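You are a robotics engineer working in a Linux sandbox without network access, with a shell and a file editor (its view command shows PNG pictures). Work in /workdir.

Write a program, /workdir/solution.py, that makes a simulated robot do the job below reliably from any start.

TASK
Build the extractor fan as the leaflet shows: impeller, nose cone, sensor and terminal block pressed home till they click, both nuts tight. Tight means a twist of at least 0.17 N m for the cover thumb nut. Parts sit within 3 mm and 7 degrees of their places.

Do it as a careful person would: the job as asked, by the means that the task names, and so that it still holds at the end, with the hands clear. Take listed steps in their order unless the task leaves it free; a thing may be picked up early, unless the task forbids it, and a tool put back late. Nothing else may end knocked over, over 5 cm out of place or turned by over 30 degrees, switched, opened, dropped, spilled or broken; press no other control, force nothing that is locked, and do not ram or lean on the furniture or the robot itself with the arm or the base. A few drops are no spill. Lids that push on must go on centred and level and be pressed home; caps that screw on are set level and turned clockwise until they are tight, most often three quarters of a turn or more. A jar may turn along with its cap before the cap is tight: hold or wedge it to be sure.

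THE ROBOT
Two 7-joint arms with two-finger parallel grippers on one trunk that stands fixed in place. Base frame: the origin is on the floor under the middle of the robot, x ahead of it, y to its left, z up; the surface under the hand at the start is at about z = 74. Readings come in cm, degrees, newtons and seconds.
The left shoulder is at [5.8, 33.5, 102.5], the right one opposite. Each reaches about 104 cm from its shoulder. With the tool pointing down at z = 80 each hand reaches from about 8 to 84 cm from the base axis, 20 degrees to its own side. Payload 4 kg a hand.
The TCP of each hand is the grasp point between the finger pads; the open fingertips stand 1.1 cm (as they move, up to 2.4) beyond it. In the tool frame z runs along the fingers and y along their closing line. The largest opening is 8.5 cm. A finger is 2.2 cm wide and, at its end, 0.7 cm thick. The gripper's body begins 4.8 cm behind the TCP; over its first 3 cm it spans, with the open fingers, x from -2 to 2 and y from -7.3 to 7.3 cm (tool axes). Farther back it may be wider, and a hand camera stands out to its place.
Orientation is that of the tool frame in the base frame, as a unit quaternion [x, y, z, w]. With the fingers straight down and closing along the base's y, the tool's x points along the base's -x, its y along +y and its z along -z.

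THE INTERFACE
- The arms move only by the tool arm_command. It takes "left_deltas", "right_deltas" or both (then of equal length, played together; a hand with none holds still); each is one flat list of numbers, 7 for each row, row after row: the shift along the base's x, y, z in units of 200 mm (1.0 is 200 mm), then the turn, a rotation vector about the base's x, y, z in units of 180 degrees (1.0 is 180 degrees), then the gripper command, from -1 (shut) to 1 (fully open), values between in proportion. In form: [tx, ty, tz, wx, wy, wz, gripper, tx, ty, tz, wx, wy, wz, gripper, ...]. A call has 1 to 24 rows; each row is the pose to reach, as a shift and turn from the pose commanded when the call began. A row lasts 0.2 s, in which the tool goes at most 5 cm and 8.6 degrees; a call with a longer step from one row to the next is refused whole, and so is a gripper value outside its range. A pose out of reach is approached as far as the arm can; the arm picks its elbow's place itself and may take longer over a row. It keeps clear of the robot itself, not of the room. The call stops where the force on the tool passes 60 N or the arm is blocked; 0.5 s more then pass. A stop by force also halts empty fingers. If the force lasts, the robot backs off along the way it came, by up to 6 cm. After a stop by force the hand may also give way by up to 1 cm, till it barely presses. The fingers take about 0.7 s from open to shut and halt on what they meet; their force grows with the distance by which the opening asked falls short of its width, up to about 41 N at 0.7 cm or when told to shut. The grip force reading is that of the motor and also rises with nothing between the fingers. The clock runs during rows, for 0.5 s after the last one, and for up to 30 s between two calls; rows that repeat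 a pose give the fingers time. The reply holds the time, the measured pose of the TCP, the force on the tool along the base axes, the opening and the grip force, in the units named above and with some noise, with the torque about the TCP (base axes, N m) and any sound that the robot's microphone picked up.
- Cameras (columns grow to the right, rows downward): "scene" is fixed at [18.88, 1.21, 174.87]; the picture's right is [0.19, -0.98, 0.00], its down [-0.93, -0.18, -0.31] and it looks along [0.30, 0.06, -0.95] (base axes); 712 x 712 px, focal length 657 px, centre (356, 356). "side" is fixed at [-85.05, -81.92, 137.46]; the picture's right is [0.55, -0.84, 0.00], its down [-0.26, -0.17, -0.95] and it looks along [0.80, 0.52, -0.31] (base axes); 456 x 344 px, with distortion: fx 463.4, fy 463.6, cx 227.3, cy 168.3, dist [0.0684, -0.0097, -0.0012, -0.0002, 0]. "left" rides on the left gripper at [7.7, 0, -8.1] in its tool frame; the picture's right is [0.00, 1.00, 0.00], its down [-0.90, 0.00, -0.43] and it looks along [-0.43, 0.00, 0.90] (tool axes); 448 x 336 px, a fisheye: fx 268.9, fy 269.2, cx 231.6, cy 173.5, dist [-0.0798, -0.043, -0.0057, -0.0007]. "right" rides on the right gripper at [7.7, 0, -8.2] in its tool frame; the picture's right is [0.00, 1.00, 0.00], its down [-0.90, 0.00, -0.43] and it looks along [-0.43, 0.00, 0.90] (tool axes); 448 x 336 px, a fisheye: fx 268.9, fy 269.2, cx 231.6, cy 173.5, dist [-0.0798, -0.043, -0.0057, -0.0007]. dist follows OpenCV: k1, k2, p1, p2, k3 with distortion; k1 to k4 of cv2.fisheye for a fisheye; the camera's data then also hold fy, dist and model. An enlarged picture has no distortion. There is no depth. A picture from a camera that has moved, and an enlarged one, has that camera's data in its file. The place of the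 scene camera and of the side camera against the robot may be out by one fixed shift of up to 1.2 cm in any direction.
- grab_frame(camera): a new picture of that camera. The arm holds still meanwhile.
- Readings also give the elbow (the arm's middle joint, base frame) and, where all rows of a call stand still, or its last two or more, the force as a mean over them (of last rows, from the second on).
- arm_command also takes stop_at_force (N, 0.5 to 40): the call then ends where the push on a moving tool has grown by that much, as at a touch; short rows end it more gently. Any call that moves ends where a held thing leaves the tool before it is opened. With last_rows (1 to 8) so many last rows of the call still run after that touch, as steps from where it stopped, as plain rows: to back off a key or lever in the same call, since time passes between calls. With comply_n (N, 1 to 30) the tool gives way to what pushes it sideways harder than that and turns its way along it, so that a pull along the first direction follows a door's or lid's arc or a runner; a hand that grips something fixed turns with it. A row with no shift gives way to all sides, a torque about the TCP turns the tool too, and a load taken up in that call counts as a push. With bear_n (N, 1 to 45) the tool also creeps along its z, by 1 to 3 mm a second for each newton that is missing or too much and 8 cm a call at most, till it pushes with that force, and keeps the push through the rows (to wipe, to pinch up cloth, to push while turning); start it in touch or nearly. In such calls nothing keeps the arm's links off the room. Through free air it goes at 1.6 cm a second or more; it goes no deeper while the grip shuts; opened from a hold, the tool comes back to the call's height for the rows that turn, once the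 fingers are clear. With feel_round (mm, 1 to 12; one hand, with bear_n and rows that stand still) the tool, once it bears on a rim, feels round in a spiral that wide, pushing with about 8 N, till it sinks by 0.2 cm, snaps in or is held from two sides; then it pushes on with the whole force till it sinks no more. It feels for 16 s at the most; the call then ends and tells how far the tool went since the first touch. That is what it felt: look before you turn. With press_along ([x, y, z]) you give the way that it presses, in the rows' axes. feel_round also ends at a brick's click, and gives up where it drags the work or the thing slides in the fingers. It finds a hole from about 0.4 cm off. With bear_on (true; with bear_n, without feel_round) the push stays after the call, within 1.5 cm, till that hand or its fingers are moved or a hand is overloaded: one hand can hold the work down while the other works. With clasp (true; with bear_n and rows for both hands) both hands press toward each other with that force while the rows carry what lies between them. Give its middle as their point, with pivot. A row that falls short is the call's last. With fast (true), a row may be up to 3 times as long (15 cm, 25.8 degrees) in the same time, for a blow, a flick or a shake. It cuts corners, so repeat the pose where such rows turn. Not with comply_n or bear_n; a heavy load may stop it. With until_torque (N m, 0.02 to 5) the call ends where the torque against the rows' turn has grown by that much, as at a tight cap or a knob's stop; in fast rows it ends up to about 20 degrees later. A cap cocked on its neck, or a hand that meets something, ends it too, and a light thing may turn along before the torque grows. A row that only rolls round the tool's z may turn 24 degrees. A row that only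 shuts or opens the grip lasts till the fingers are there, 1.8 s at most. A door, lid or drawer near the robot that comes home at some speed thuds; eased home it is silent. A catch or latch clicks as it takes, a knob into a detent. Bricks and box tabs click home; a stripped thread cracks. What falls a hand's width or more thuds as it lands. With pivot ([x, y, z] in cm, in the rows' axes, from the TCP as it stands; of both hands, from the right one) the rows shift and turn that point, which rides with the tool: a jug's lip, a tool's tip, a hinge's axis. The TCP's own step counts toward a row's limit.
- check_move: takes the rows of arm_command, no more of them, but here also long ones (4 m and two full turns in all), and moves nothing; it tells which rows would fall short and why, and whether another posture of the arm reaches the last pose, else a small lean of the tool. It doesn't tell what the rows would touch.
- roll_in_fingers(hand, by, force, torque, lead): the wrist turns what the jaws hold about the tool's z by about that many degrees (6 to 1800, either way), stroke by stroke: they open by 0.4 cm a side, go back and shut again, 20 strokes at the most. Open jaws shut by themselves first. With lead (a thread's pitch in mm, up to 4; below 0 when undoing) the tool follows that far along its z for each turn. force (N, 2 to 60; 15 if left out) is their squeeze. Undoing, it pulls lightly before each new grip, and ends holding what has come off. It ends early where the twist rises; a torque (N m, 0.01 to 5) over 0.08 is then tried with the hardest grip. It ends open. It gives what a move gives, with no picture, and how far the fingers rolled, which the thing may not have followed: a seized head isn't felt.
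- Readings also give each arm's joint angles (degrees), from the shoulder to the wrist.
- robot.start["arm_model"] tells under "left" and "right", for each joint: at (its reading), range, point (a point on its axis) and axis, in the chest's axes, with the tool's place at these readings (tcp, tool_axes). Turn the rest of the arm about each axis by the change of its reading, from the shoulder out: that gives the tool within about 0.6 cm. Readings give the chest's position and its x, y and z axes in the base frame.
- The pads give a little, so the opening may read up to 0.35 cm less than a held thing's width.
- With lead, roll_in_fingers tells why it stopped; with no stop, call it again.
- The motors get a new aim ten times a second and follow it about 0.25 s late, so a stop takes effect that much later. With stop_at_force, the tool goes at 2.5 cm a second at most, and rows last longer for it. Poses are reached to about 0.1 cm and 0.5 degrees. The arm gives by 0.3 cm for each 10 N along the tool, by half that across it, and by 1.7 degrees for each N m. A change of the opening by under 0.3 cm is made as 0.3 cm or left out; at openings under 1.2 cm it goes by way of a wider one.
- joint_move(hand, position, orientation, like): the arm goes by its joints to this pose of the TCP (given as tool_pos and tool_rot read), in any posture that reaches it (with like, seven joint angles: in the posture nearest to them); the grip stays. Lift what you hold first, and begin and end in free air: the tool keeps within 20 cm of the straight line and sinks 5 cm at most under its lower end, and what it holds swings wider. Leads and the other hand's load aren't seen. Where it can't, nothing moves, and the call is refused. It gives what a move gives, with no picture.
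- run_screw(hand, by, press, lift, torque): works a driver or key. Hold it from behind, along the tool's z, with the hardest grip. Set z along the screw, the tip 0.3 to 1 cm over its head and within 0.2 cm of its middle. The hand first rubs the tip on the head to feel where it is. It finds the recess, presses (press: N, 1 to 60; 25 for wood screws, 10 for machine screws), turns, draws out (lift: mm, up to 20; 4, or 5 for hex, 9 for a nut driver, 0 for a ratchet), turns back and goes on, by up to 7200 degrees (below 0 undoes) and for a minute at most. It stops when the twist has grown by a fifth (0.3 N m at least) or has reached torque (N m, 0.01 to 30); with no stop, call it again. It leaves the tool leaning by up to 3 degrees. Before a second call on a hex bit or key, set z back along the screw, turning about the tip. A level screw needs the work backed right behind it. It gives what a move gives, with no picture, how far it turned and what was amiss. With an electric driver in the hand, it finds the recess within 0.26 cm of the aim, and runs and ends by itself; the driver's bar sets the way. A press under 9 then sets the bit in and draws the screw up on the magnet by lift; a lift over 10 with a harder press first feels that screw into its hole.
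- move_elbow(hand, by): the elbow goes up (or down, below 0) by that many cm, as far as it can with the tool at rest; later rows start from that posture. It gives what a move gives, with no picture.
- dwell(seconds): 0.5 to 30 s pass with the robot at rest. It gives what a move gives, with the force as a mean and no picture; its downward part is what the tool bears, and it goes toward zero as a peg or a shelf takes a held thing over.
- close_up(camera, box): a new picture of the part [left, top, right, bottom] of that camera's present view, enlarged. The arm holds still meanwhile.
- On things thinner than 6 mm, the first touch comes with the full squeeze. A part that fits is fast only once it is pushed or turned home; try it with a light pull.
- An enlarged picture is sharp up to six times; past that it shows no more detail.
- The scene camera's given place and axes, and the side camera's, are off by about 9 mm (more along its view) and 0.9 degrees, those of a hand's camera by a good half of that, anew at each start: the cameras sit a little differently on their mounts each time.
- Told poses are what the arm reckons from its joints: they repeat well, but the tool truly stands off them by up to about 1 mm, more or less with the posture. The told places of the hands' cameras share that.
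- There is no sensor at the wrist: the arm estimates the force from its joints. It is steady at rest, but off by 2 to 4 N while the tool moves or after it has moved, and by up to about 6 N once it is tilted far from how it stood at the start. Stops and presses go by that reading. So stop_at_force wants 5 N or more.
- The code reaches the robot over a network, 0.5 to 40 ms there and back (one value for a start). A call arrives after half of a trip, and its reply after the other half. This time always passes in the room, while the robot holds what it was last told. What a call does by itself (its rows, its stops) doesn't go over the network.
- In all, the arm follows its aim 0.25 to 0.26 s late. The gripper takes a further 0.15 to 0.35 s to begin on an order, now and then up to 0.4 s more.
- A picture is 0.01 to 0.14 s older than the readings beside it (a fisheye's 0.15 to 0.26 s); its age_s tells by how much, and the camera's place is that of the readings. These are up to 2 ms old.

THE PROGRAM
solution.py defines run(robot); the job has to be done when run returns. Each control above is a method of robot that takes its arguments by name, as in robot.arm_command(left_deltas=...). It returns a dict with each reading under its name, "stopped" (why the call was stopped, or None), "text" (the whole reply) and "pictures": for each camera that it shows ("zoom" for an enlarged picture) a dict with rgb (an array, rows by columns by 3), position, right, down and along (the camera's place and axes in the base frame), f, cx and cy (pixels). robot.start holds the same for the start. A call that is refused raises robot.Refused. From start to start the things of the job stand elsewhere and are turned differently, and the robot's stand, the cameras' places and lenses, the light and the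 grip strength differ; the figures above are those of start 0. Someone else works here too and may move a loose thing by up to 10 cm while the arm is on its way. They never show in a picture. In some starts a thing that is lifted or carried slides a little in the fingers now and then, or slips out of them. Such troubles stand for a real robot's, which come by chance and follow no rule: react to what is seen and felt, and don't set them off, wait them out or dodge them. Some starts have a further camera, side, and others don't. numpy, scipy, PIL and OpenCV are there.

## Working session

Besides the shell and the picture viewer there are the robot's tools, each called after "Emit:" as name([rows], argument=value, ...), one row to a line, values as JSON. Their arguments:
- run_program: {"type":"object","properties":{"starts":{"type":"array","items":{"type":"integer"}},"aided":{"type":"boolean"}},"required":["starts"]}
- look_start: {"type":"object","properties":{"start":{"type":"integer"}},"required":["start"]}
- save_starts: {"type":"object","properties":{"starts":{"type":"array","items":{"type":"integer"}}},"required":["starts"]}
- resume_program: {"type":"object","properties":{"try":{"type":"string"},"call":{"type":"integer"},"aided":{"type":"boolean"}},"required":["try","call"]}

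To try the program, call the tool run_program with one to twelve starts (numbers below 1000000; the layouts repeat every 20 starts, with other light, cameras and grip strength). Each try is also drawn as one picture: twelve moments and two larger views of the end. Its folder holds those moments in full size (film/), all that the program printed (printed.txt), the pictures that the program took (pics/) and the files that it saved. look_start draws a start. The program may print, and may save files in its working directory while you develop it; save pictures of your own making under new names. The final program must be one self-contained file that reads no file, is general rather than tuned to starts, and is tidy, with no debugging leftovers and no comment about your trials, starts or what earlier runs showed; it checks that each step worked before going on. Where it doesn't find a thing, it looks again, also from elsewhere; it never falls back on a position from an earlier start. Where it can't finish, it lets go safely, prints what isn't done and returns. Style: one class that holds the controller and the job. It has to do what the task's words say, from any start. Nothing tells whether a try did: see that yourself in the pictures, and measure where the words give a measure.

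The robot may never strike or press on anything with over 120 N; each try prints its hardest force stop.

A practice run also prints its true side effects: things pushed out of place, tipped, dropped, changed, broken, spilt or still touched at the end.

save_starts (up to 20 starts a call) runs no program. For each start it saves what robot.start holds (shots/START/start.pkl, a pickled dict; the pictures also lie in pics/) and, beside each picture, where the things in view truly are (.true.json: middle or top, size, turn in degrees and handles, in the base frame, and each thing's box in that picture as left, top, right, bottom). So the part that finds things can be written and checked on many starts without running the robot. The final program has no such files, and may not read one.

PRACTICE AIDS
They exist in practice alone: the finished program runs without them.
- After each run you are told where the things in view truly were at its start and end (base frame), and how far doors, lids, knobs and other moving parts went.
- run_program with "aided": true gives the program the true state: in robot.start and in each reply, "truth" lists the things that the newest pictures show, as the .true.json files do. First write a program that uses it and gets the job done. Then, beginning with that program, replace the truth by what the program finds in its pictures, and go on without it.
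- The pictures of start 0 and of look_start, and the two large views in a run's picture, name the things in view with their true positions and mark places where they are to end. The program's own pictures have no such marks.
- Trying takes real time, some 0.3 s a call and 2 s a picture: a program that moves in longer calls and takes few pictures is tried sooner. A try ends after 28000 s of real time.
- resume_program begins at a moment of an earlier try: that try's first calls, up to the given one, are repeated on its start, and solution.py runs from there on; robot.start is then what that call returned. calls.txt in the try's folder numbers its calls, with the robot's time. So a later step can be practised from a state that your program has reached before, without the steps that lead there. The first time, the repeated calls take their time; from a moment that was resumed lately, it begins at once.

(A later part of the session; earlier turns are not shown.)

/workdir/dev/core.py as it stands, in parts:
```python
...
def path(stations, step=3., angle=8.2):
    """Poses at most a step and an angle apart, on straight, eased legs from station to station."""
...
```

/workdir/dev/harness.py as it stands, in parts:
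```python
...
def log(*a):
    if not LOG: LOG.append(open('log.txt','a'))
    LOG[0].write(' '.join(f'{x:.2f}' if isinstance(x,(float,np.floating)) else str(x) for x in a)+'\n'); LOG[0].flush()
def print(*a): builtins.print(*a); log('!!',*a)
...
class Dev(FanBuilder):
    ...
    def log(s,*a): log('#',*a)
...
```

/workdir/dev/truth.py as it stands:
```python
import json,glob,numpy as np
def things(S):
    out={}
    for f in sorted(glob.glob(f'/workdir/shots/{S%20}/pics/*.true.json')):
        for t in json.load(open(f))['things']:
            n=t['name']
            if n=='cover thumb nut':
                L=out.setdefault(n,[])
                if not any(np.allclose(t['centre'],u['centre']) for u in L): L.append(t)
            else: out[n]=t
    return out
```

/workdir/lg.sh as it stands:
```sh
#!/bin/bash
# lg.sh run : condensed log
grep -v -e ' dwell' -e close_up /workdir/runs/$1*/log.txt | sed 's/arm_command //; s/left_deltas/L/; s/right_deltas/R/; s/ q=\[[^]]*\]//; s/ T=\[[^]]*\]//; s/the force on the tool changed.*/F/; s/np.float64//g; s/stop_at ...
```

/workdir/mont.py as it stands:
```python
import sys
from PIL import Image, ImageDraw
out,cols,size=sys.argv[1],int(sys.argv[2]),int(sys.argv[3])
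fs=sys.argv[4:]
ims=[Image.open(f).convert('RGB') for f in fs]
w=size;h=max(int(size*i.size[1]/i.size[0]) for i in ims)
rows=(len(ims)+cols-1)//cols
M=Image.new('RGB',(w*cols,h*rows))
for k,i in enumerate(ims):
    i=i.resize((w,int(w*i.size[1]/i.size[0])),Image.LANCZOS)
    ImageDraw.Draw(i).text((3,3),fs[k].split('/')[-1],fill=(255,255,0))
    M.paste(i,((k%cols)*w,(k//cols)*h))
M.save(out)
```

```bash
cd /workdir; cat > ev.sh <<'E'
#!/bin/bash
# ev.sh run : events only
grep -E '^(!!|# (MARK install|UNWIND|EXAMINE|choose|marks|nut end|mount|END))|heard|roll_in|REFUSED|left the|no longer' /workdir/runs/$1*/log.txt | sed 's/arm_command //; s/left_deltas/L/; s/right_deltas/R/; s/ q=\[[^]]*\]//; s/ T=\[[^]]*\]//; s/the force on the tool changed.*/F/; s/stop_at_force/sf/; s/ pos=\[[^]]*\]//' | tr -d "'" | cut -c1-${2:-200}
E
chmod +x ev.sh; ./ev.sh 025_start9 260; echo; ./lg.sh 025_start2 | cut -c1-190 | awk '/install motor/,/install impeller/' | head -50;  ./lg.sh 025_start2 | cut -c1-190 | awk '/install sensor/,0' | head -50
```

```text
# UNWIND left
# UNWIND right
# mount 8 [ 0.69  0.12 -0.17] [-0.19 -0.39  0.23] table 74.01 bright 160.29 noise 0.29
# UNWIND right
# mount 8 [ 0.04 -0.35 -0.89] [ 0.23 -0.22  0.22] table 74.02 bright 142.84 noise 0.40
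# MARK install motor 62 t 156.80 cpu 66.83
# choose pick left motor seating_grasps 1.22 open 5.20 hd -88 lean 0 strain 0.00
# MARK install impeller 84 t 187.80 cpu 68.82
# choose pick left impeller seating_grasps 0.62 open 4.18 hd -55 lean 0 strain 0.06
103 {L: 4} t=217.0 F=[-1.1, 3.2, 19.6] w=2.76 g=46.2 || heard: snap
# MARK install nose cone 107 t 221.70 cpu 70.92
# choose pick left nose cone seating_grasps 2.02 open 2.50 hd -84 lean 0 strain 0.00
126 {L: 4} t=250.6 F=[-0.4, 1.3, 19.7] w=2.21 g=45.7 || heard: snap
# MARK install timer board 130 t 255.60 cpu 73.81
# choose pick left timer board seating_grasps 0.89 open 6.40 hd -88 lean 0 strain 0.00
# MARK install capacitor 153 t 287.20 cpu 75.19
# marks 0.97
# choose pick left capacitor seating_grasps 0.73 open 3.20 hd -16 lean 0 strain 0.00
# MARK install sensor 178 t 323.10 cpu 77.97
# marks 0.28
# choose present left sensor turning_grasps 0.74 open 3.36 hd 56 lean -30 strain 0.04
# choose pick left sensor turning_grasps 0.74 open 3.36 hd 56 lean -30 strain 0.04
# marks 0.26
# choose pick left sensor seating_grasps 1.04 open 3.40 hd -120 lean 0 strain 0.00
222 {L: 6} t=392.0 F=[-2.0, 4.1, 16.3] w=1.99 g=45.6 || heard: snap
# MARK install terminal block 226 t 396.20 cpu 81.90
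# marks 0.00
# marks 0.55
# choose present left terminal block turning_grasps 0.40 open 4.36 hd 14 lean -30 strain 0.00
# choose pick left terminal block turning_grasps 0.40 open 4.36 hd 14 lean -30 strain 0.00
# marks 0.56
# choose pick left terminal block seating_grasps 0.89 open 4.40 hd -120 lean 0 strain 0.00
268 {L: 3} t=467.0 F=[-1.0, 3.2, 21.2] w=3.0 g=46.2 || heard: snap
# MARK install cover 272 t 471.40 cpu 86.69
# choose pick right cover seating_grasps 0.53 open 4.80 hd -22 lean 0 strain 0.00
# MARK install first nut 297 t 515.00 cpu 89.69
# choose pick right first nut seating_grasps 0.59 open 3.90 hd 30 lean 0 strain 0.05
324 roll_in_fingers {hand: right, by: 900, force: 20, torque: 0.08, lead: 1.0} t=613.6 F=[-2.4, -0.6, 0.5] w=3.6 g=0.0 || fingers rolled: 900.0 strokes: 6
334 roll_in_fingers {hand: right, by: 900, force: 20, torque: 0.08, lead: 1.0} t=691.7 F=[-2.5, 0.2, 0.0] w=3.6 g=0.0 || fingers rolled: 900.0 strokes: 6
344 roll_in_fingers {hand: right, by: 900, force: 20, torque: 0.08, lead: 1.0} t=734.4 F=[-2.7, 0.7, 0.3] w=3.6 g=0.0 || fingers rolled: 272.0 strokes: 4 stopped: the twist at the wrist rose to the torque asked for
353 roll_in_fingers {hand: right, by: 60, force: 40, torque: 0.3, lead: 1.0} t=758.4 F=[-1.0, 1.2, 1.6] w=3.72 g=0.2 || fingers rolled: 11.0 strokes: 2 stopped: the twist at the wrist rose to the torque asked for
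# nut end | err[-0.07 -0.22 -0.02] yaw=37.0 tilt=0 foot=81.3 | err[-0.08 -0.21 -0.03] yaw=-89.0 tilt=0 foot=74.5
# MARK install second nut 358 t 762.40 cpu 93.11
# choose pick right second nut seating_grasps 1.45 open 3.90 hd 155 lean 0 strain 0.62
386 roll_in_fingers {hand: right, by: 900, force: 20, torque: 0.08, lead: 1.0} t=863.7 F=[-1.1, 0.3, 1.4] w=3.6 g=0.1 || fingers rolled: 900.0 strokes: 6
396 roll_in_fingers {hand: right, by: 900, force: 20, torque: 0.08, lead: 1.0} t=941.7 F=[-2.2, 1.4, -1.0] w=3.6 g=0.0 || fingers rolled: 900.0 strokes: 6
406 roll_in_fingers {hand: right, by: 900, force: 20, torque: 0.08, lead: 1.0} t=985.1 F=[-3.2, 2.1, -0.1] w=3.6 g=0.2 || fingers rolled: 269.0 strokes: 4 stopped: the twist at the wrist rose to the torque asked for
415 roll_in_fingers {hand: right, by: 60, force: 40, torque: 0.3, lead: 1.0} t=1006.8 F=[-3.0, 0.6, 1.6] w=3.72 g=0.0 || fingers rolled: 11.0 strokes: 2 stopped: the twist at the wrist rose to the torque asked for
# nut end | err[-0.08 -0.2  -0.01] yaw=-175.0 tilt=0 foot=81.3 | err[-0.15 -0.23 -0.02] yaw=-90.0 tilt=0 foot=74.5
# UNWIND right
!! The fan is built.
# END t 1020.10 cpu 97.15

# MARK install motor 62 t 155.30 cpu 66.85
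# choose pick left motor seating_grasps 1.26 open 5.20 hd -67 lean 0 strain 0.00
63 {L: 12} t=159.5 pos=[40.66, 10.89, 82.04] F=[1.9, -1.2, 1.0] w=5.25 g=0.0
# scan[inspect] motor [0.05] | err[-7.45 -2.72  0.08] yaw=-140.0 tilt=0 foot=74.4
# fit[inspect] motor 0.04 [-0.03 -0.16  0.  ] [0. 0. 0.] | err[-5.97 -4.39  0.08] yaw=-140.0 tilt=0 foot=74.4
# fit[inspect] motor 0.17 [-0.11  0.17  0.  ] [-0.  -0.  -0.1] | err[-7.56 -2.55  0.08] yaw=-140.0 tilt=0 foot=74.4
!! Trouble: the motor is not where it was.
66 {L: 1} t=161.8 pos=[40.67, 10.91, 82.09] F=[1.8, -0.9, 1.1] w=6.24 g=0.0
67 {L: 4} t=163.1 pos=[40.65, 10.95, 86.12] F=[2.0, -0.2, 1.0] w=6.24 g=0.0
68 {L: 12} t=166.1 pos=[40.99, -5.15, 107.34] F=[0.6, -0.9, -0.3] w=8.53 g=0.1
# scan[find_plate] plate [0.72 0.24] | err[-0.05  0.04  0.13] yaw=-86.0 tilt=0 foot=74.0
# fit[find_plate] plate 0.85 [-0.03  0.01 -0.  ] [ 0.   0.  -0.9] | err[-0.08  0.05  0.13] yaw=-86.0 tilt=0 foot=74.0
71 {L: 12} t=178.4 pos=[43.96, 21.89, 107.28] F=[1.1, -0.8, 0.7] w=8.53 g=0.1
# scan[find_tray] parts tray [0.97 0.54] | err[ 0.02  0.05 -0.02] yaw=-90.0 tilt=0 foot=74.0
# fit[find_tray] parts tray 0.81 [ 0.01  0.14 -0.  ] [-0.  -0.   0.4] | err[ 0.03  0.19 -0.02] yaw=-90.0 tilt=0 foot=74.0
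# scan[<genexpr>] impeller [1.42 0.96 0.79] | err[ 0.03 -0.01  0.1 ] yaw=103.0 tilt=0 foot=74.4
# fit[take_stock] impeller 0.86 [-0.02 -0.   -0.  ] [ 0.  0. -0.] | err[ 0.01 -0.01  0.1 ] yaw=103.0 tilt=0 foot=74.4
# scan[<genexpr>] timer board [0.91 0.68 0.67] | err[-0.27  0.39  0.08] yaw=-90.0 tilt=0 foot=74.4
# fit[take_stock] timer board 0.43 [ 0.04  0.06 -0.  ] [-0.  -0.  -5.6] | err[-0.22  0.45  0.08] yaw=-90.0 tilt=0 foot=74.4
# scan[<genexpr>] motor [0.86 0.49 0.24] | err[-0.07 -0.11  0.08] yaw=-140.0 tilt=0 foot=74.4
# fit[take_stock] motor 0.42 [-0.01  0.07 -0.  ] [ -0.    0.  -13.5] | err[-0.08 -0.03  0.08] yaw=-140.0 tilt=0 foot=74.4
# scan[<genexpr>] terminal block [1.76 0.54 0.33] | err[ 0.03 -0.01  0.06] yaw=20.0 tilt=90 foot=74.4
# fit[take_stock] terminal block 1.00 [-0.05  0.07  0.  ] [-0.   0.   2.7] | err[-0.02  0.06  0.06] yaw=20.0 tilt=90 foot=74.4
# scan[<genexpr>] capacitor [1.12 0.85 0.46] | err[0.03 0.09 0.08] yaw=101.0 tilt=0 foot=74.4
# fit[take_stock] capacitor 0.64 [-0.09  0.01  0.  ] [-0.   0.   6.9] | err[-0.06  0.1   0.08] yaw=101.0 tilt=0 foot=74.4
# scan[<genexpr>] sensor [1.62 0.66 0.51] | err[0.13 0.09 0.06] yaw=-145.0 tilt=90 foot=74.4
# fit[take_stock] sensor 0.69 [-0.06 -0.27 -0.  ] [-0.  -0.   1.5] | err[ 0.07 -0.18  0.06] yaw=-145.0 tilt=90 foot=74.4
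# scan[<genexpr>] nose cone [0.95 0.9  0.31] | err[-0.07  0.09  0.13] yaw=-97.0 tilt=0 foot=74.4
# fit[take_stock] nose cone 1.00 [-0.01 -0.05  0.  ] [ 0. -0. -0.] | err[-0.08  0.04  0.13] yaw=-97.0 tilt=0 foot=74.4
# MARK install motor 74 t 192.00 cpu 88.16
75 {L: 7} t=194.0 pos=[35.14, 10.97, 107.3] F=[1.1, -0.7, 1.9] w=8.53 g=0.0
# scan[<genexpr>] motor [0.85 0.51 0.35] | err[0.05 0.08 0.08] yaw=-140.0 tilt=0 foot=74.4
# scan[<genexpr>] motor [0.43 0.35 0.28] | err[ -7.85 -20.92   0.07] yaw=-140.0 tilt=0 foot=74.4
# scan[<genexpr>] motor [0.91 0.63 0.44] | err[-0.25 -0.02  0.08] yaw=-140.0 tilt=0 foot=74.4
78 {L: 13} t=204.9 pos=[49.49, 16.28, 83.65] F=[1.5, 0.0, -0.3] w=8.53 g=0.0
81 {L: 15} t=210.1 pos=[47.52, 12.05, 83.74] F=[1.4, 2.8, 0.3] w=8.53 g=0.0
# EXAMINE motor [46.45 15.18 76.38] True [(0.85, 1.0), (0.84, 1.0), (0.84, 1.0), (0.83, 1.0), (0.83, 1.0), (0.83, 1.0), (0.46, 0.99), (0.42, -0.93)] rest [(0.87, 1.0)] | err[-0.06  0.05  0.0
# choose pick left motor seating_grasps 1.08 open 5.20 hd -72 lean 0 strain 0.00
84 {L: 2} t=217.2 pos=[46.52, 15.2, 82.06] F=[0.8, -0.2, 1.1] w=5.25 g=0.1
# scan[inspect] motor [0.61] | err[-0.06  0.05  0.08] yaw=-140.0 tilt=0 foot=74.4
# fit[inspect] motor 0.77 [0.01 0.02 0.  ] [-0.   0.   0.7] | err[-0.05  0.07  0.08] yaw=-140.0 tilt=0 foot=74.4
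87 {L: 1} t=219.1 pos=[46.58, 15.3, 82.09] F=[0.6, -0.1, 1.5] w=5.25 g=0.0
88 {L: 12, sf: 10} t=222.1 pos=[46.56, 15.21, 77.82] F=[1.7, -0.2, 2.1] w=5.25 g=0.1
89 {L: 1} t=223.4 pos=[46.59, 15.22, 77.84] F=[1.5, 0.0, 1.7] w=3.76 g=39.9
# fit[pick] motor 0.83 [0. 0. 0.] [-0.  0.  0.] | err[0.04 0.07 0.09] yaw=-140.0 tilt=0 foot=74.4
92 {L: 3} t=225.7 pos=[46.59, 15.22, 79.84] F=[1.9, 0.0, -2.1] w=3.76 g=39.4
# MARK insert 93 t 226.70 cpu 100.27
94 {L: 18} t=231.1 pos=[46.4, -5.24, 83.04] F=[1.3, 1.5, -0.3] w=3.76 g=40.2
# fit[check_load] motor 0.85 [-0. -0.  0.] [0. 0. 0.] | err[0.03 0.04 0.12] yaw=161.0 tilt=0 foot=79.6
# LOAD motor | err[0.03 0.04 0.12] yaw=161.0 tilt=0 foot=79.6
# MARK install sensor 221 t 396.30 cpu 109.95
222 {L: 12} t=399.8 pos=[53.55, 11.99, 82.43] F=[1.2, 0.7, 1.4] w=8.48 g=0.1
# fit[find_top] sensor 0.66 [-0.02 -0.08 -0.  ] [-0.   0.  -3.2] | err[ 0.05 -0.26  0.06] yaw=-156.0 tilt=90 foot=74.4
# marks 0.02
225 {L: 23} t=406.6 pos=[61.79, 8.15, 82.4] F=[1.4, -0.4, 1.6] w=8.48 g=0.1
# fit[find_top] sensor 1.00 [-0.11  0.22 -0.  ] [ 0.  -0.   0.2] | err[-0.04  0.04  0.05] yaw=-156.0 tilt=90 foot=74.4
# marks 0.25
# choose present left sensor turning_grasps 22.13 open 3.36 hd 4 lean -30 strain 0.96
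# choose present left sensor flat_grasps 0.91 open 3.36 hd 4 lean 0 strain 0.00
# choose pick left sensor flat_grasps 0.91 open 3.36 hd 4 lean 0 strain 0.00
228 {L: 5} t=409.9 pos=[58.45, 8.14, 79.54] F=[1.5, -1.0, 1.9] w=3.36 g=0.0
# scan[inspect] sensor [1.49] | err[0.06 0.14 0.05] yaw=-156.0 tilt=90 foot=74.4
# fit[inspect] sensor 0.91 [ 0.02  0.04 -0.  ] [ 0.  -0.   0.1] | err[-0.02  0.07  0.05] yaw=-156.0 tilt=90 foot=74.4
231 {L: 1} t=411.9 pos=[58.44, 8.11, 79.57] F=[1.4, -1.0, 1.9] w=3.36 g=0.2
232 {L: 6, sf: 10} t=413.7 pos=[58.35, 8.14, 77.3] F=[2.0, 0.3, 1.3] w=3.36 g=0.0
233 {L: 1} t=419.2 pos=[58.38, 8.11, 77.35] F=[4.2, 0.8, 1.6] w=2.29 g=39.9
!! Trouble: the fingers missed the sensor.
234 {L: 1} t=420.3 pos=[58.37, 8.11, 77.34] F=[2.8, 0.7, 1.6] w=3.28 g=0.1
235 {L: 4} t=421.6 pos=[58.37, 8.1, 81.37] F=[1.9, 0.2, -0.8] w=3.28 g=0.1
236 {L: 16} t=425.5 pos=[40.87, -5.22, 107.31] F=[2.3, 0.3, 0.6] w=8.53 g=0.0
# scan[find_plate] plate [0.6  0.26] | err[-0.01  0.05  0.13] yaw=-86.0 tilt=0 foot=74.0
# fit[find_plate] plate 0.75 [-0.04 -0.03 -0.  ] [-0. -0. -1.] | err[-0.04  0.02  0.13] yaw=-86.0 tilt=0 foot=74.0
239 {L: 12} t=438.4 pos=[43.87, 21.74, 107.34] F=[2.6, -0.3, 0.1] w=8.53 g=0.0
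# scan[find_tray] parts tray [0.97 0.58] | err[-0.24  0.02 -0.02] yaw=-86.0 tilt=0 foot=74.0
# fit[find_tray] parts tray 0.77 [0.21 0.21 0.  ] [-0.  -0.   1.6] | err[-0.03  0.23 -0.02] yaw=-86.0 tilt=0 foot=74.0
# scan[<genexpr>] terminal block [1.77 1.15 0.31] | err[-0.03  0.03  0.06] yaw=24.0 tilt=90 foot=74.4
# fit[take_stock] terminal block 0.99 [-0.04  0.06  0.  ] [-0.   0.   0.4] | err[-0.07  0.09  0.06] yaw=24.0 tilt=90 foot=74.4
# scan[<genexpr>] sensor [1.65 0.91 0.67] | err[-0.03  0.13  0.06] yaw=-66.0 tilt=90 foot=74.4
# fit[take_stock] sensor 0.89 [ 0.04  0.03 -0.  ] [ 0.   0.  -0.7] | err[0.01 0.16 0.06] yaw=-66.0 tilt=90 foot=74.4
# MARK install sensor 242 t 447.30 cpu 127.94
243 {L: 8} t=449.5 pos=[52.87, 7.87, 107.23] F=[1.0, 0.3, -3.0] w=8.53 g=0.1
# scan[<genexpr>] sensor [1.66 1.01 0.52] | err[-0.03  0.02  0.06] yaw=-66.0 tilt=90 foot=74.4
# scan[<genexpr>] sensor [0.86 0.73 0.55] | err[0.87 0.12 1.17] yaw=-66.0 tilt=90 foot=74.4
# scan[<genexpr>] sensor [0.96 0.58 0.5 ] | err[-0.13  0.52  0.46] yaw=-66.0 tilt=90 foot=74.4
246 {L: 12} t=459.1 pos=[61.42, 9.31, 82.44] F=[1.0, 0.0, 0.0] w=8.53 g=0.0
249 {L: 15} t=464.1 pos=[59.41, 5.15, 82.36] F=[1.9, 1.1, -1.4] w=8.53 g=0.0
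# EXAMINE sensor [58.47  8.32 75.06] True [(0.9, 0.01), (0.9, -0.01), (0.84, 0.03), (0.84, -0.03), (0.83, 0.02), (0.83, 0.02), (0.83, -0.02), (0.83, -0.02)] rest [(0.82, 0.0)] | err[-0.03  0
252 {L: 17} t=472.8 pos=[55.03, 8.04, 82.43] F=[2.1, -0.2, -0.3] w=8.53 g=0.1
# fit[find_top] sensor 1.00 [0.   0.06 0.  ] [-0.  -0.   0.4] | err[-0.02  0.14  0.09] yaw=-66.0 tilt=90 foot=74.4
# marks 0.00
255 {L: 15} t=478.1 pos=[57.23, 8.15, 82.45] F=[1.7, -0.1, -0.7] w=8.53 g=0.0
256 {L: 14} t=481.4 pos=[61.65, 8.53, 82.41] F=[1.9, -2.1, 0.3] w=8.53 g=0.0
# fit[find_top] sensor 0.97 [-0.01 -0.03 -0.  ] [-0.  -0.  -0.2] | err[-0.04  0.04  0.08] yaw=-66.0 tilt=90 foot=74.4
# marks 0.27
# choose present left sensor turning_grasps 22.48 open 3.36 hd 5 lean -31 strain 1.00
# choose present left sensor flat_grasps 1.31 open 3.39 hd 4 lean 0 strain 0.00
# choose pick left sensor flat_grasps 1.31 open 3.39 hd 4 lean 0 strain 0.00
259 {L: 5} t=484.9 pos=[58.4, 8.31, 79.56] F=[2.8, -0.4, 1.1] w=3.4 g=0.0
# scan[inspect] sensor [1.51] | err[0.06 0.04 0.08] yaw=-66.0 tilt=90 foot=74.4
# fit[inspect] sensor 0.89 [ 0.03  0.03 -0.  ] [ 0.  -0.   0.3] | err[-0.01  0.07  0.08] yaw=-66.0 tilt=90 foot=74.4
```

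```bash
cut -c1-260 /tmp/mdrop.txt
```

```text
0/0 t=109 motor left the fingers. ok | joint35 DROP motor up=0 floor=0.4 [-24.5  -0.2]
0/0 t=106 impeller left the fingers. ok | joint35 DROP impeller up=1 floor=0.4 [-35.1   1.9] joint54
0/0 t=161 nose cone left the fingers. ok | joint35 DROP nose cone up=-1 floor=0.4 [-25.4   6.5] unwind145
0/0 t=228 timer board left the fingers. fingers missed the timer board. fingers missed the timer board. fingers missed the timer board. fingers missed the timer board. fingers missed the timer board. Not done: timer board, capacitor, sensor, terminal block, co
0/0 t=163 capacitor left the fingers. ok | joint35 DROP capacitor up=-1 floor=0.4 [-24.4  18.5] unwind91
0/0 t=186 sensor left the fingers. ok | joint35 DROP sensor up=-1 floor=0.4 [-28.5   7. ] joint97 joint98 unwind121
0/0 t=214 terminal block left the fingers. ok | joint35 DROP terminal block up=-1 floor=0.4 [-28.9   8.9] joint63 unwind128 unwind170
0/0 t=158 first nut left the fingers. Trouble: no way to take the first nut. Trouble: no way to take the first nut. Trouble: no way to take the first nut. Trouble: no way to take the first nut. Trouble: no way to take the first nut. Not done: first nut, second
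1/1 t=84 motor left the fingers. ok | DROP motor up=1 floor=0.4 [-19.2  -7.9]
1/1 t=105 impeller left the fingers. ok | DROP impeller up=1 floor=0.4 [-29.2  -3.5]
1/1 t=84 nose cone left the fingers. ok | DROP nose cone up=1 floor=0.4 [-21.3   1.4]
1/1 t=204 timer board left the fingers. fingers missed the timer board. fingers missed the timer board. fingers missed the timer board. fingers missed the timer board. fingers missed the timer board. Not done: timer board, capacitor, sensor, terminal block, co
1/1 t=138 capacitor left the fingers. ok | DROP capacitor up=-1 floor=0.4 [-28.2   7.3]
1/1 t=101 sensor left the fingers. ok | DROP sensor up=1 floor=0.4 [-23.5  -6.1] hit54:-0.43:sensor hit55:-0.43:sensor hit55:-0.34:sensor
1/1 t=120 terminal block left the fingers. ok | DROP terminal block up=1 floor=0.4 [-27.4  -2.4] hit60:-0.54:terminal block hit61:-0.54:terminal block
1/1 t=146 first nut left the fingers. ok | DROP first nut up=1 floor=0.4 [23.9 -5.1]
2/2 t=149 motor left the fingers. Trouble: no way to take the motor. Trouble: no way to take the motor. Trouble: no way to take the motor. Trouble: no way to take the motor. Trouble: no way to take the motor. Not done: motor, impeller, nose cone, timer board, 
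2/2 t=105 impeller left the fingers. ok | DROP impeller up=1 floor=0.4 [-18.2  -1.3]
2/2 t=86 nose cone left the fingers. ok | DROP nose cone up=1 floor=0.4 [-17.5   5.4]
2/2 t=234 timer board left the fingers. fingers missed the timer board. fingers missed the timer board. fingers missed the timer board. fingers missed the timer board. fingers missed the timer board. Not done: timer board, capacitor, sensor, terminal block, co
2/2 t=89 capacitor left the fingers. ok | DROP capacitor up=1 floor=0.4 [-18.8   6.7]
2/2 t=176 Trouble: no way to take the sensor. Trouble: no way to take the sensor. Trouble: no way to take the sensor. Trouble: no way to take the sensor. Trouble: no way to take the sensor. Trouble: no way to take the sensor. Not done: sensor, terminal block, 
2/2 t=160 terminal block left the fingers. ok | DROP terminal block up=0 floor=0.4 [-25.   -2.2] hit65:-0.11:terminal block
2/2 t=155 first nut left the fingers. ok | DROP first nut up=0 floor=0.0 [19.1 -7.9]
3/3 t=85 motor left the fingers. ok | DROP motor up=1 floor=0.4 [-18.9  -7.7]
3/3 t=104 impeller left the fingers. ok | DROP impeller up=1 floor=0.4 [-27.3  -2. ]
3/3 t=85 nose cone left the fingers. ok | DROP nose cone up=1 floor=0.4 [-17.3   2.2] hit71:-0.19:parts tray hit72:-0.19:parts tray
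3/3 t=208 timer board left the fingers. fingers missed the timer board. fingers missed the timer board. fingers missed the timer board. fingers missed the timer board. fingers missed the timer board. Not done: timer board, capacitor, sensor, terminal block, co
3/3 t=89 capacitor left the fingers. ok | DROP capacitor up=1 floor=0.4 [-23.   12.7]
3/3 t=100 sensor left the fingers. ok | DROP sensor up=1 floor=0.4 [-32.9   9.2]
3/3 t=113 terminal block left the fingers. ok | DROP terminal block up=1 floor=0.4 [-18.3   9. ]
3/3 t=154 first nut left the fingers. ok | DROP first nut up=0 floor=0.4 [25.3 -6.8]
4/4 t=118 motor left the fingers. ok | DROP motor up=0 floor=0.0 [-9.7 -1.9] joint61
4/4 t=104 impeller left the fingers. ok | DROP impeller up=1 floor=0.4 [-21.   -4.7]
4/4 t=128 nose cone left the fingers. ok | DROP nose cone up=0 floor=0.4 [-17.8   3.4] joint53
4/4 t=247 timer board left the fingers. fingers missed the timer board. fingers missed the timer board. fingers missed the timer board. fingers missed the timer board. fingers missed the timer board. Not done: timer board, capacitor, sensor, terminal block, co
4/4 t=88 capacitor left the fingers. ok | DROP capacitor up=1 floor=0.4 [-18.   7.] joint55
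4/4 t=104 sensor left the fingers. ok | DROP sensor up=1 floor=0.4 [-23.4   4.2] joint65
4/4 t=115 terminal block left the fingers. ok | DROP terminal block up=1 floor=0.4 [-32.7   7.9]
4/4 t=152 first nut left the fingers. ok | DROP first nut up=0 floor=0.4 [31.1 -7.4]
5/5 t=152 motor left the fingers. ok | DROP motor up=0 floor=0.4 [-13.3  -9.9] unwind100 joint102 unwind136
5/5 t=104 impeller left the fingers. ok | DROP impeller up=1 floor=0.4 [-25.3  -5.2]
5/5 t=109 nose cone left the fingers. ok | DROP nose cone up=0 floor=0.4 [-16.4  -2.2]
5/5 t=230 timer board left the fingers. fingers missed the timer board. fingers missed the timer board. fingers missed the timer board. fingers missed the timer board. fingers missed the timer board. Not done: timer board, capacitor, sensor, terminal block, co
5/5 t=113 capacitor left the fingers. ok | DROP capacitor up=0 floor=0.4 [-26.6   0.8]
5/5 t=104 sensor left the fingers. ok | DROP sensor up=1 floor=0.4 [-25.9  -0.8]
5/5 t=121 terminal block left the fingers. ok | DROP terminal block up=1 floor=0.4 [-26.7  -0.9]
5/5 t=152 first nut left the fingers. ok | DROP first nut up=0 floor=0.4 [28.  -9.9]
6/6 t=121 motor left the fingers. ok | DROP motor up=0 floor=0.0 [-17.4  -4.5]
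6/6 t=105 impeller left the fingers. ok | DROP impeller up=1 floor=0.4 [-32.3  -2.4]
6/6 t=165 nose cone left the fingers. ok | DROP nose cone up=-1 floor=0.0 [-14.5   6.4] unwind83 unwind148
6/6 t=215 timer board left the fingers. Trouble: no way to take the timer board. Trouble: no way to take the timer board. Trouble: no way to take the timer board. Trouble: no way to take the timer board. Trouble: no way to take the timer board. Not done: timer
6/6 t=172 capacitor left the fingers. ok | DROP capacitor up=-1 floor=0.4 [-24.7   7.4] unwind86 joint104 joint105 unwind156
6/6 t=133 sensor left the fingers. ok | DROP sensor up=0 floor=0.4 [-27.6   1.8]
6/6 t=144 terminal block left the fingers. ok | DROP terminal block up=0 floor=0.4 [-22.8   4. ]
6/6 t=156 first nut left the fingers. Trouble: no way to take the first nut. Trouble: no way to take the first nut. Trouble: no way to take the first nut. Trouble: no way to take the first nut. Trouble: no way to take the first nut. Not done: first nut, second
7/7 t=95 motor left the fingers. ok | unwind37 DROP motor up=1 floor=0.4 [-18.6  -2.4]
7/7 t=112 impeller left the fingers. ok | unwind37 DROP impeller up=1 floor=0.4 [-28.8  -0.6]
7/7 t=92 nose cone left the fingers. ok | unwind37 DROP nose cone up=1 floor=0.4 [-19.1   5.1]
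7/7 t=221 timer board left the fingers. Trouble: no way to take the timer board. Trouble: no way to take the timer board. Trouble: no way to take the timer board. Trouble: no way to take the timer board. Trouble: no way to take the timer board. Not done: timer
7/7 t=97 capacitor left the fingers. ok | unwind37 DROP capacitor up=1 floor=0.4 [-31.9   7. ] joint63
7/7 t=188 sensor left the fingers. ok | unwind37 DROP sensor up=-1 floor=0.4 [-24.7   6. ] unwind105
7/7 t=223 terminal block left the fingers. ok | unwind37 DROP terminal block up=-1 floor=0.4 [-26.9  15.5] joint113 unwind121 unwind203
7/7 t=157 first nut left the fingers. ok | unwind37 DROP first nut up=1 floor=0.4 [18.4 -9.9]
8/8 t=96 motor left the fingers. ok | unwind37 DROP motor up=1 floor=0.0 [-10.4  -3.6]
8/8 t=114 impeller left the fingers. ok | unwind37 DROP impeller up=1 floor=0.4 [-17.2  -9. ]
8/8 t=94 nose cone left the fingers. ok | unwind37 DROP nose cone up=1 floor=0.0 [-9.9 -1.8]
8/8 t=241 timer board left the fingers. fingers missed the timer board. fingers missed the timer board. fingers missed the timer board. fingers missed the timer board. fingers missed the timer board. Not done: timer board, capacitor, sensor, terminal block, co
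8/8 t=100 capacitor left the fingers. ok | unwind37 DROP capacitor up=1 floor=0.0 [-10.6  -4. ]
8/8 t=107 sensor left the fingers. ok | unwind37 DROP sensor up=1 floor=0.4 [-36.9   3.6]
8/8 t=127 terminal block left the fingers. ok | unwind37 DROP terminal block up=1 floor=0.4 [-28.7   7.4]
8/8 t=182 first nut left the fingers. ok | unwind37 DROP first nut up=0 floor=7.3 [ 5.  -4.5]
9/9 t=129 motor left the fingers. ok | DROP motor up=0 floor=0.0 [-10.7  -0.1]
9/9 t=104 impeller left the fingers. ok | DROP impeller up=1 floor=0.4 [-19.8  -5.6]
9/9 t=131 nose cone left the fingers. ok | DROP nose cone up=-1 floor=0.0 [-11.1   4.2] hit68:-0.24:plate hit68:-0.44:plate hit69:-0.44:plate hit70:-0.44:plate hit70:-0.28:plate
9/9 t=219 timer board left the fingers. fingers missed the timer board. fingers missed the timer board. fingers missed the timer board. fingers missed the timer board. fingers missed the timer board. Not done: timer board, capacitor, sensor, terminal block, co
9/9 t=136 capacitor left the fingers. ok | DROP capacitor up=-1 floor=0.0 [-12.3   0.8]
9/9 t=145 sensor left the fingers. ok | DROP sensor up=-1 floor=0.4 [-29.5   1.9]
9/9 t=172 terminal block left the fingers. ok | DROP terminal block up=-1 floor=0.4 [-24.    1.9]
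9/9 t=192 first nut left the fingers. ok | DROP first nut up=-1 floor=7.3 [ 4.  -7.1] hit88:-0.28:second nut hit88:-0.57:second nut hit108:-0.29:second nut hit109:-0.54:second nut hit115:-0.03:second nut
10/10 t=136 motor left the fingers. ok | DROP motor up=0 floor=0.0 [-11.2  -3.3]
10/10 t=104 impeller left the fingers. ok | DROP impeller up=1 floor=0.4 [-24.2  -6.5]
10/10 t=156 nose cone left the fingers. ok | DROP nose cone up=-1 floor=0.4 [-17.5   0.4] joint82 unwind140
10/10 t=208 timer board left the fingers. fingers missed the timer board. fingers missed the timer board. fingers missed the timer board. fingers missed the timer board. fingers missed the timer board. Not done: timer board, capacitor, sensor, terminal block, 
10/10 t=161 capacitor left the fingers. ok | DROP capacitor up=-1 floor=0.4 [-21.3   4.6] joint94 unwind102
10/10 t=96 sensor left the fingers. ok | DROP sensor up=1 floor=0.4 [-34.5   8.2] hit48:-0.02:sensor hit49:-0.02:sensor
10/10 t=162 terminal block left the fingers. ok | hit52:-0.09:parts tray hit53:-0.09:parts tray DROP terminal block up=0 floor=0.4 [-19.4  12.7] hit54:-0.17:terminal block joint107 unwind115
10/10 t=195 first nut left the fingers. ok | DROP first nut up=-1 floor=0.4 [ 18.8 -11.7]
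11/11 t=85 motor left the fingers. ok | DROP motor up=1 floor=0.0 [-13.6  -5.9]
11/11 t=108 impeller left the fingers. ok | DROP impeller up=1 floor=0.4 [-26.6 -10.5]
11/11 t=131 nose cone left the fingers. ok | DROP nose cone up=-1 floor=0.4 [-21.1  -5.1]
11/11 t=209 timer board left the fingers. fingers missed the timer board. fingers missed the timer board. fingers missed the timer board. fingers missed the timer board. fingers missed the timer board. Not done: timer board, capacitor, sensor, terminal block, 
11/11 t=89 capacitor left the fingers. ok | DROP capacitor up=1 floor=0.0 [-13.7  -4.6]
11/11 t=152 sensor left the fingers. ok | DROP sensor up=-1 floor=0.4 [-33.3  -0.8]
11/11 t=169 terminal block left the fingers. ok | DROP terminal block up=-1 floor=0.4 [-35.2   5.5]
11/11 t=150 first nut left the fingers. ok | DROP first nut up=1 floor=0.0 [12.6 -5.7]
12/12 t=86 motor left the fingers. ok | DROP motor up=1 floor=0.0 [-14.   -2.2]
12/12 t=105 impeller left the fingers. ok | DROP impeller up=1 floor=0.4 [-21.2   1.6]
12/12 t=123 nose cone left the fingers. ok | DROP nose cone up=0 floor=0.0 [-11.    3.2]
12/12 t=219 timer board left the fingers. Trouble: no way to take the timer board. Trouble: no way to take the timer board. Trouble: no way to take the timer board. Trouble: no way to take the timer board. Trouble: no way to take the timer board. Not done: tim
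12/12 t=113 capacitor left the fingers. ok | DROP capacitor up=0 floor=0.4 [-19.3   3.6]
12/12 t=133 sensor left the fingers. ok | DROP sensor up=0 floor=0.4 [-19.5   8.2]
12/12 t=143 terminal block left the fingers. ok | DROP terminal block up=0 floor=0.4 [-24.   14.4]
12/12 t=196 first nut left the fingers. ok | DROP first nut up=-1 floor=7.3 [ 8.3 -5.8]
13/13 t=89 motor left the fingers. ok | DROP motor up=1 floor=0.5 [-5.7  3.8]
13/13 t=108 impeller left the fingers. ok | DROP impeller up=1 floor=0.0 [-12.    9.8]
13/13 t=125 nose cone left the fingers. ok | DROP nose cone up=0 floor=0.0 [-10.6   4. ]
13/13 t=214 timer board left the fingers. fingers missed the timer board. fingers missed the timer board. fingers missed the timer board. fingers missed the timer board. fingers missed the timer board. Not done: timer board, capacitor, sensor, terminal block, 
13/13 t=120 capacitor left the fingers. ok | DROP capacitor up=0 floor=0.0 [-10.4  -3.8]
13/13 t=128 sensor left the fingers. ok | DROP sensor up=0 floor=0.4 [-22.1   1.2]
13/13 t=139 terminal block left the fingers. ok | DROP terminal block up=0 floor=0.4 [-28.6  -4.3]
13/13 t=139 first nut left the fingers. Trouble: no way to take the first nut. Trouble: no way to take the first nut. Trouble: no way to take the first nut. Trouble: no way to take the first nut. Trouble: no way to take the first nut. Not done: first nut, seco
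14/14 t=109 motor left the fingers. ok | DROP motor up=0 floor=0.4 [-17.4  -5.3]
14/14 t=107 impeller left the fingers. ok | DROP impeller up=1 floor=0.4 [-23.1  -4.5]
14/14 t=129 nose cone left the fingers. ok | DROP nose cone up=-1 floor=0.4 [-18.    0.8]
14/14 t=240 timer board left the fingers. fingers missed the timer board. fingers missed the timer board. fingers missed the timer board. fingers missed the timer board. fingers missed the timer board. Not done: timer board, capacitor, sensor, terminal block, 
14/14 t=139 capacitor left the fingers. ok | DROP capacitor up=0 floor=0.4 [-23.7   0.2]
14/14 t=133 sensor left the fingers. ok | DROP sensor up=0 floor=0.4 [-26.1  11.4]
14/14 t=146 terminal block left the fingers. ok | DROP terminal block up=0 floor=0.4 [-33.1   7. ]
14/14 t=212 first nut left the fingers. ok | DROP first nut up=-1 floor=0.0 [ 13.2 -11. ]
15/15 t=110 motor left the fingers. ok | joint34 DROP motor up=0 floor=0.0 [-12.1  -6.8]
15/15 t=106 impeller left the fingers. ok | joint34 DROP impeller up=1 floor=0.4 [-25.7 -14.7]
15/15 t=142 nose cone left the fingers. Trouble: no way to take the nose cone. Trouble: no way to take the nose cone. Trouble: no way to take the nose cone. Trouble: no way to take the nose cone. Trouble: no way to take the nose cone. Not done: nose cone, time
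15/15 t=214 timer board left the fingers. fingers missed the timer board. fingers missed the timer board. fingers missed the timer board. fingers missed the timer board. fingers missed the timer board. Not done: timer board, capacitor, sensor, terminal block, 
15/15 t=160 capacitor left the fingers. ok | joint34 DROP capacitor up=0 floor=0.4 [-26.   -1.1]
15/15 t=132 sensor left the fingers. ok | joint34 DROP sensor up=0 floor=0.4 [-29.3 -16.2]
15/15 t=148 terminal block left the fingers. ok | joint34 DROP terminal block up=0 floor=0.4 [-25.6  -6.2]
15/15 t=151 first nut left the fingers. ok | joint34 DROP first nut up=0 floor=0.4 [22.5 -4.3]
16/16 t=112 motor left the fingers. ok | DROP motor up=0 floor=0.4 [-24.7  -6.9] hit46:-0.56:motor
16/16 t=106 impeller left the fingers. ok | DROP impeller up=1 floor=0.4 [-34.1  -8. ]
16/16 t=112 nose cone left the fingers. ok | DROP nose cone up=0 floor=0.4 [-21.6  -1.9]
16/16 t=144 timer board left the fingers. Trouble: no way to take the timer board. Trouble: no way to take the timer board. Trouble: no way to take the timer board. Trouble: no way to take the timer board. Trouble: no way to take the timer board. Not done: tim
16/16 t=118 capacitor left the fingers. ok | DROP capacitor up=0 floor=0.4 [-34.1   6. ]
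16/16 t=137 sensor left the fingers. ok | DROP sensor up=0 floor=0.4 [-27.1   2.5]
16/16 t=152 terminal block left the fingers. ok | DROP terminal block up=0 floor=0.4 [-26.2  -3.1]
16/16 t=170 first nut left the fingers. ok | DROP first nut up=0 floor=0.4 [20.6 -9.4]
17/17 t=111 motor left the fingers. ok | DROP motor up=0 floor=0.0 [-12.4  -4.7]
17/17 t=106 impeller left the fingers. ok | DROP impeller up=1 floor=0.4 [-22.7  -7.8]
17/17 t=138 nose cone left the fingers. ok | DROP nose cone up=0 floor=0.5 [-6.5  3.9] hit77:-0.11:plate
17/17 t=207 timer board left the fingers. fingers missed the timer board. fingers missed the timer board. fingers missed the timer board. fingers missed the timer board. fingers missed the timer board. Not done: timer board, capacitor, sensor, terminal block, 
17/17 t=112 capacitor left the fingers. ok | DROP capacitor up=0 floor=0.4 [-24.2   5.8]
17/17 t=104 sensor left the fingers. ok | DROP sensor up=1 floor=0.4 [-28.5  -4.2]
17/17 t=159 terminal block left the fingers. ok | DROP terminal block up=1 floor=0.4 [-25.1  -4.6] unwind97 unwind114
17/17 t=150 first nut left the fingers. ok | DROP first nut up=0 floor=0.4 [24.5 -8. ]
18/18 t=116 motor left the fingers. ok | DROP motor up=0 floor=0.0 [-10.   -1.7]
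18/18 t=106 impeller left the fingers. ok | DROP impeller up=1 floor=0.4 [-20.1   0.6]
18/18 t=130 nose cone left the fingers. ok | DROP nose cone up=0 floor=0.0 [-11.6   8. ]
18/18 t=214 timer board left the fingers. way of the left hand is barred. way of the left hand is barred. way of the left hand is barred. way of the left hand is barred. way of the left hand is barred. Not done: timer board, capacitor, sensor, terminal block, 
18/18 t=90 capacitor left the fingers. ok | DROP capacitor up=1 floor=0.5 [-5.3 -2.4] hit77:-0.08:plate hit79:-0.08:plate
18/18 t=148 sensor left the fingers. ok | DROP sensor up=0 floor=0.4 [-35.3   4. ]
18/18 t=220 terminal block left the fingers. way of the left hand is barred. way of the left hand is barred. way of the left hand is barred. way of the left hand is barred. way of the left hand is barred. Not done: terminal block, cover, first nut, second nut 
18/18 t=206 first nut left the fingers. way of the right hand is barred. way of the right hand is barred. way of the right hand is barred. way of the right hand is barred. way of the right hand is barred. Not done: first nut, second nut | DROP first nut up=0 f
19/19 t=158 motor left the fingers. Trouble: no way to take the motor. Trouble: no way to take the motor. Trouble: no way to take the motor. Trouble: no way to take the motor. Trouble: no way to take the motor. Not done: motor, impeller, nose cone, timer board
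19/19 t=105 impeller left the fingers. ok | DROP impeller up=1 floor=0.4 [-19.2  -6.1]
19/19 t=147 nose cone left the fingers. ok | DROP nose cone up=0 floor=0.0 [-10.5  -0.3] unwind131
19/19 t=162 timer board left the fingers. Trouble: no way to take the timer board. Trouble: no way to take the timer board. Trouble: no way to take the timer board. Trouble: no way to take the timer board. Trouble: no way to take the timer board. Not done: tim
19/19 t=88 capacitor left the fingers. ok | DROP capacitor up=1 floor=0.4 [-18.4   2.6]
19/19 t=138 sensor left the fingers. ok | DROP sensor up=0 floor=0.4 [-27.1   0.1]
19/19 t=148 terminal block left the fingers. ok | DROP terminal block up=0 floor=0.4 [-27.1   0.1]
19/19 t=150 first nut left the fingers. ok | DROP first nut up=1 floor=7.3 [ 4.9 -6.9]
```

```bash
cd /workdir
python3 mont.py v.png 3 448 runs/025_start2/d0224.jpg runs/025_start2/d0227.jpg runs/025_start2/d0230.jpg; python3 - <<'E'
import sys; sys.path[:0]=['/workdir/dev']
from truth import things
T=things(2)
for k,v in T.items(): print(k,(v[0] if isinstance(v,list) else v).get('size'))
E
```

```text
fan back plate [17.0, 17.0, 8.3]
fan motor [3.8, 3.8, 3.8]
timer board [0.7, 5.0, 4.2]
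capacitor [1.8, 1.8, 3.8]
fan cover [17.0, 17.0, 8.4]
impeller [8.4, 8.6, 2.7]
nose cone [2.2, 2.2, 1.5]
humidity sensor [1.2, 2.0, 3.4]
terminal block [3.0, 1.2, 3.0]
cover thumb nut [2.5, 2.5, 2.2]
fan parts tray [23.0, 29.0, 1.4]
fan cover tray [23.0, 29.0, 1.3]
fan leaflet [42.0, 19.3, 26.5]
```

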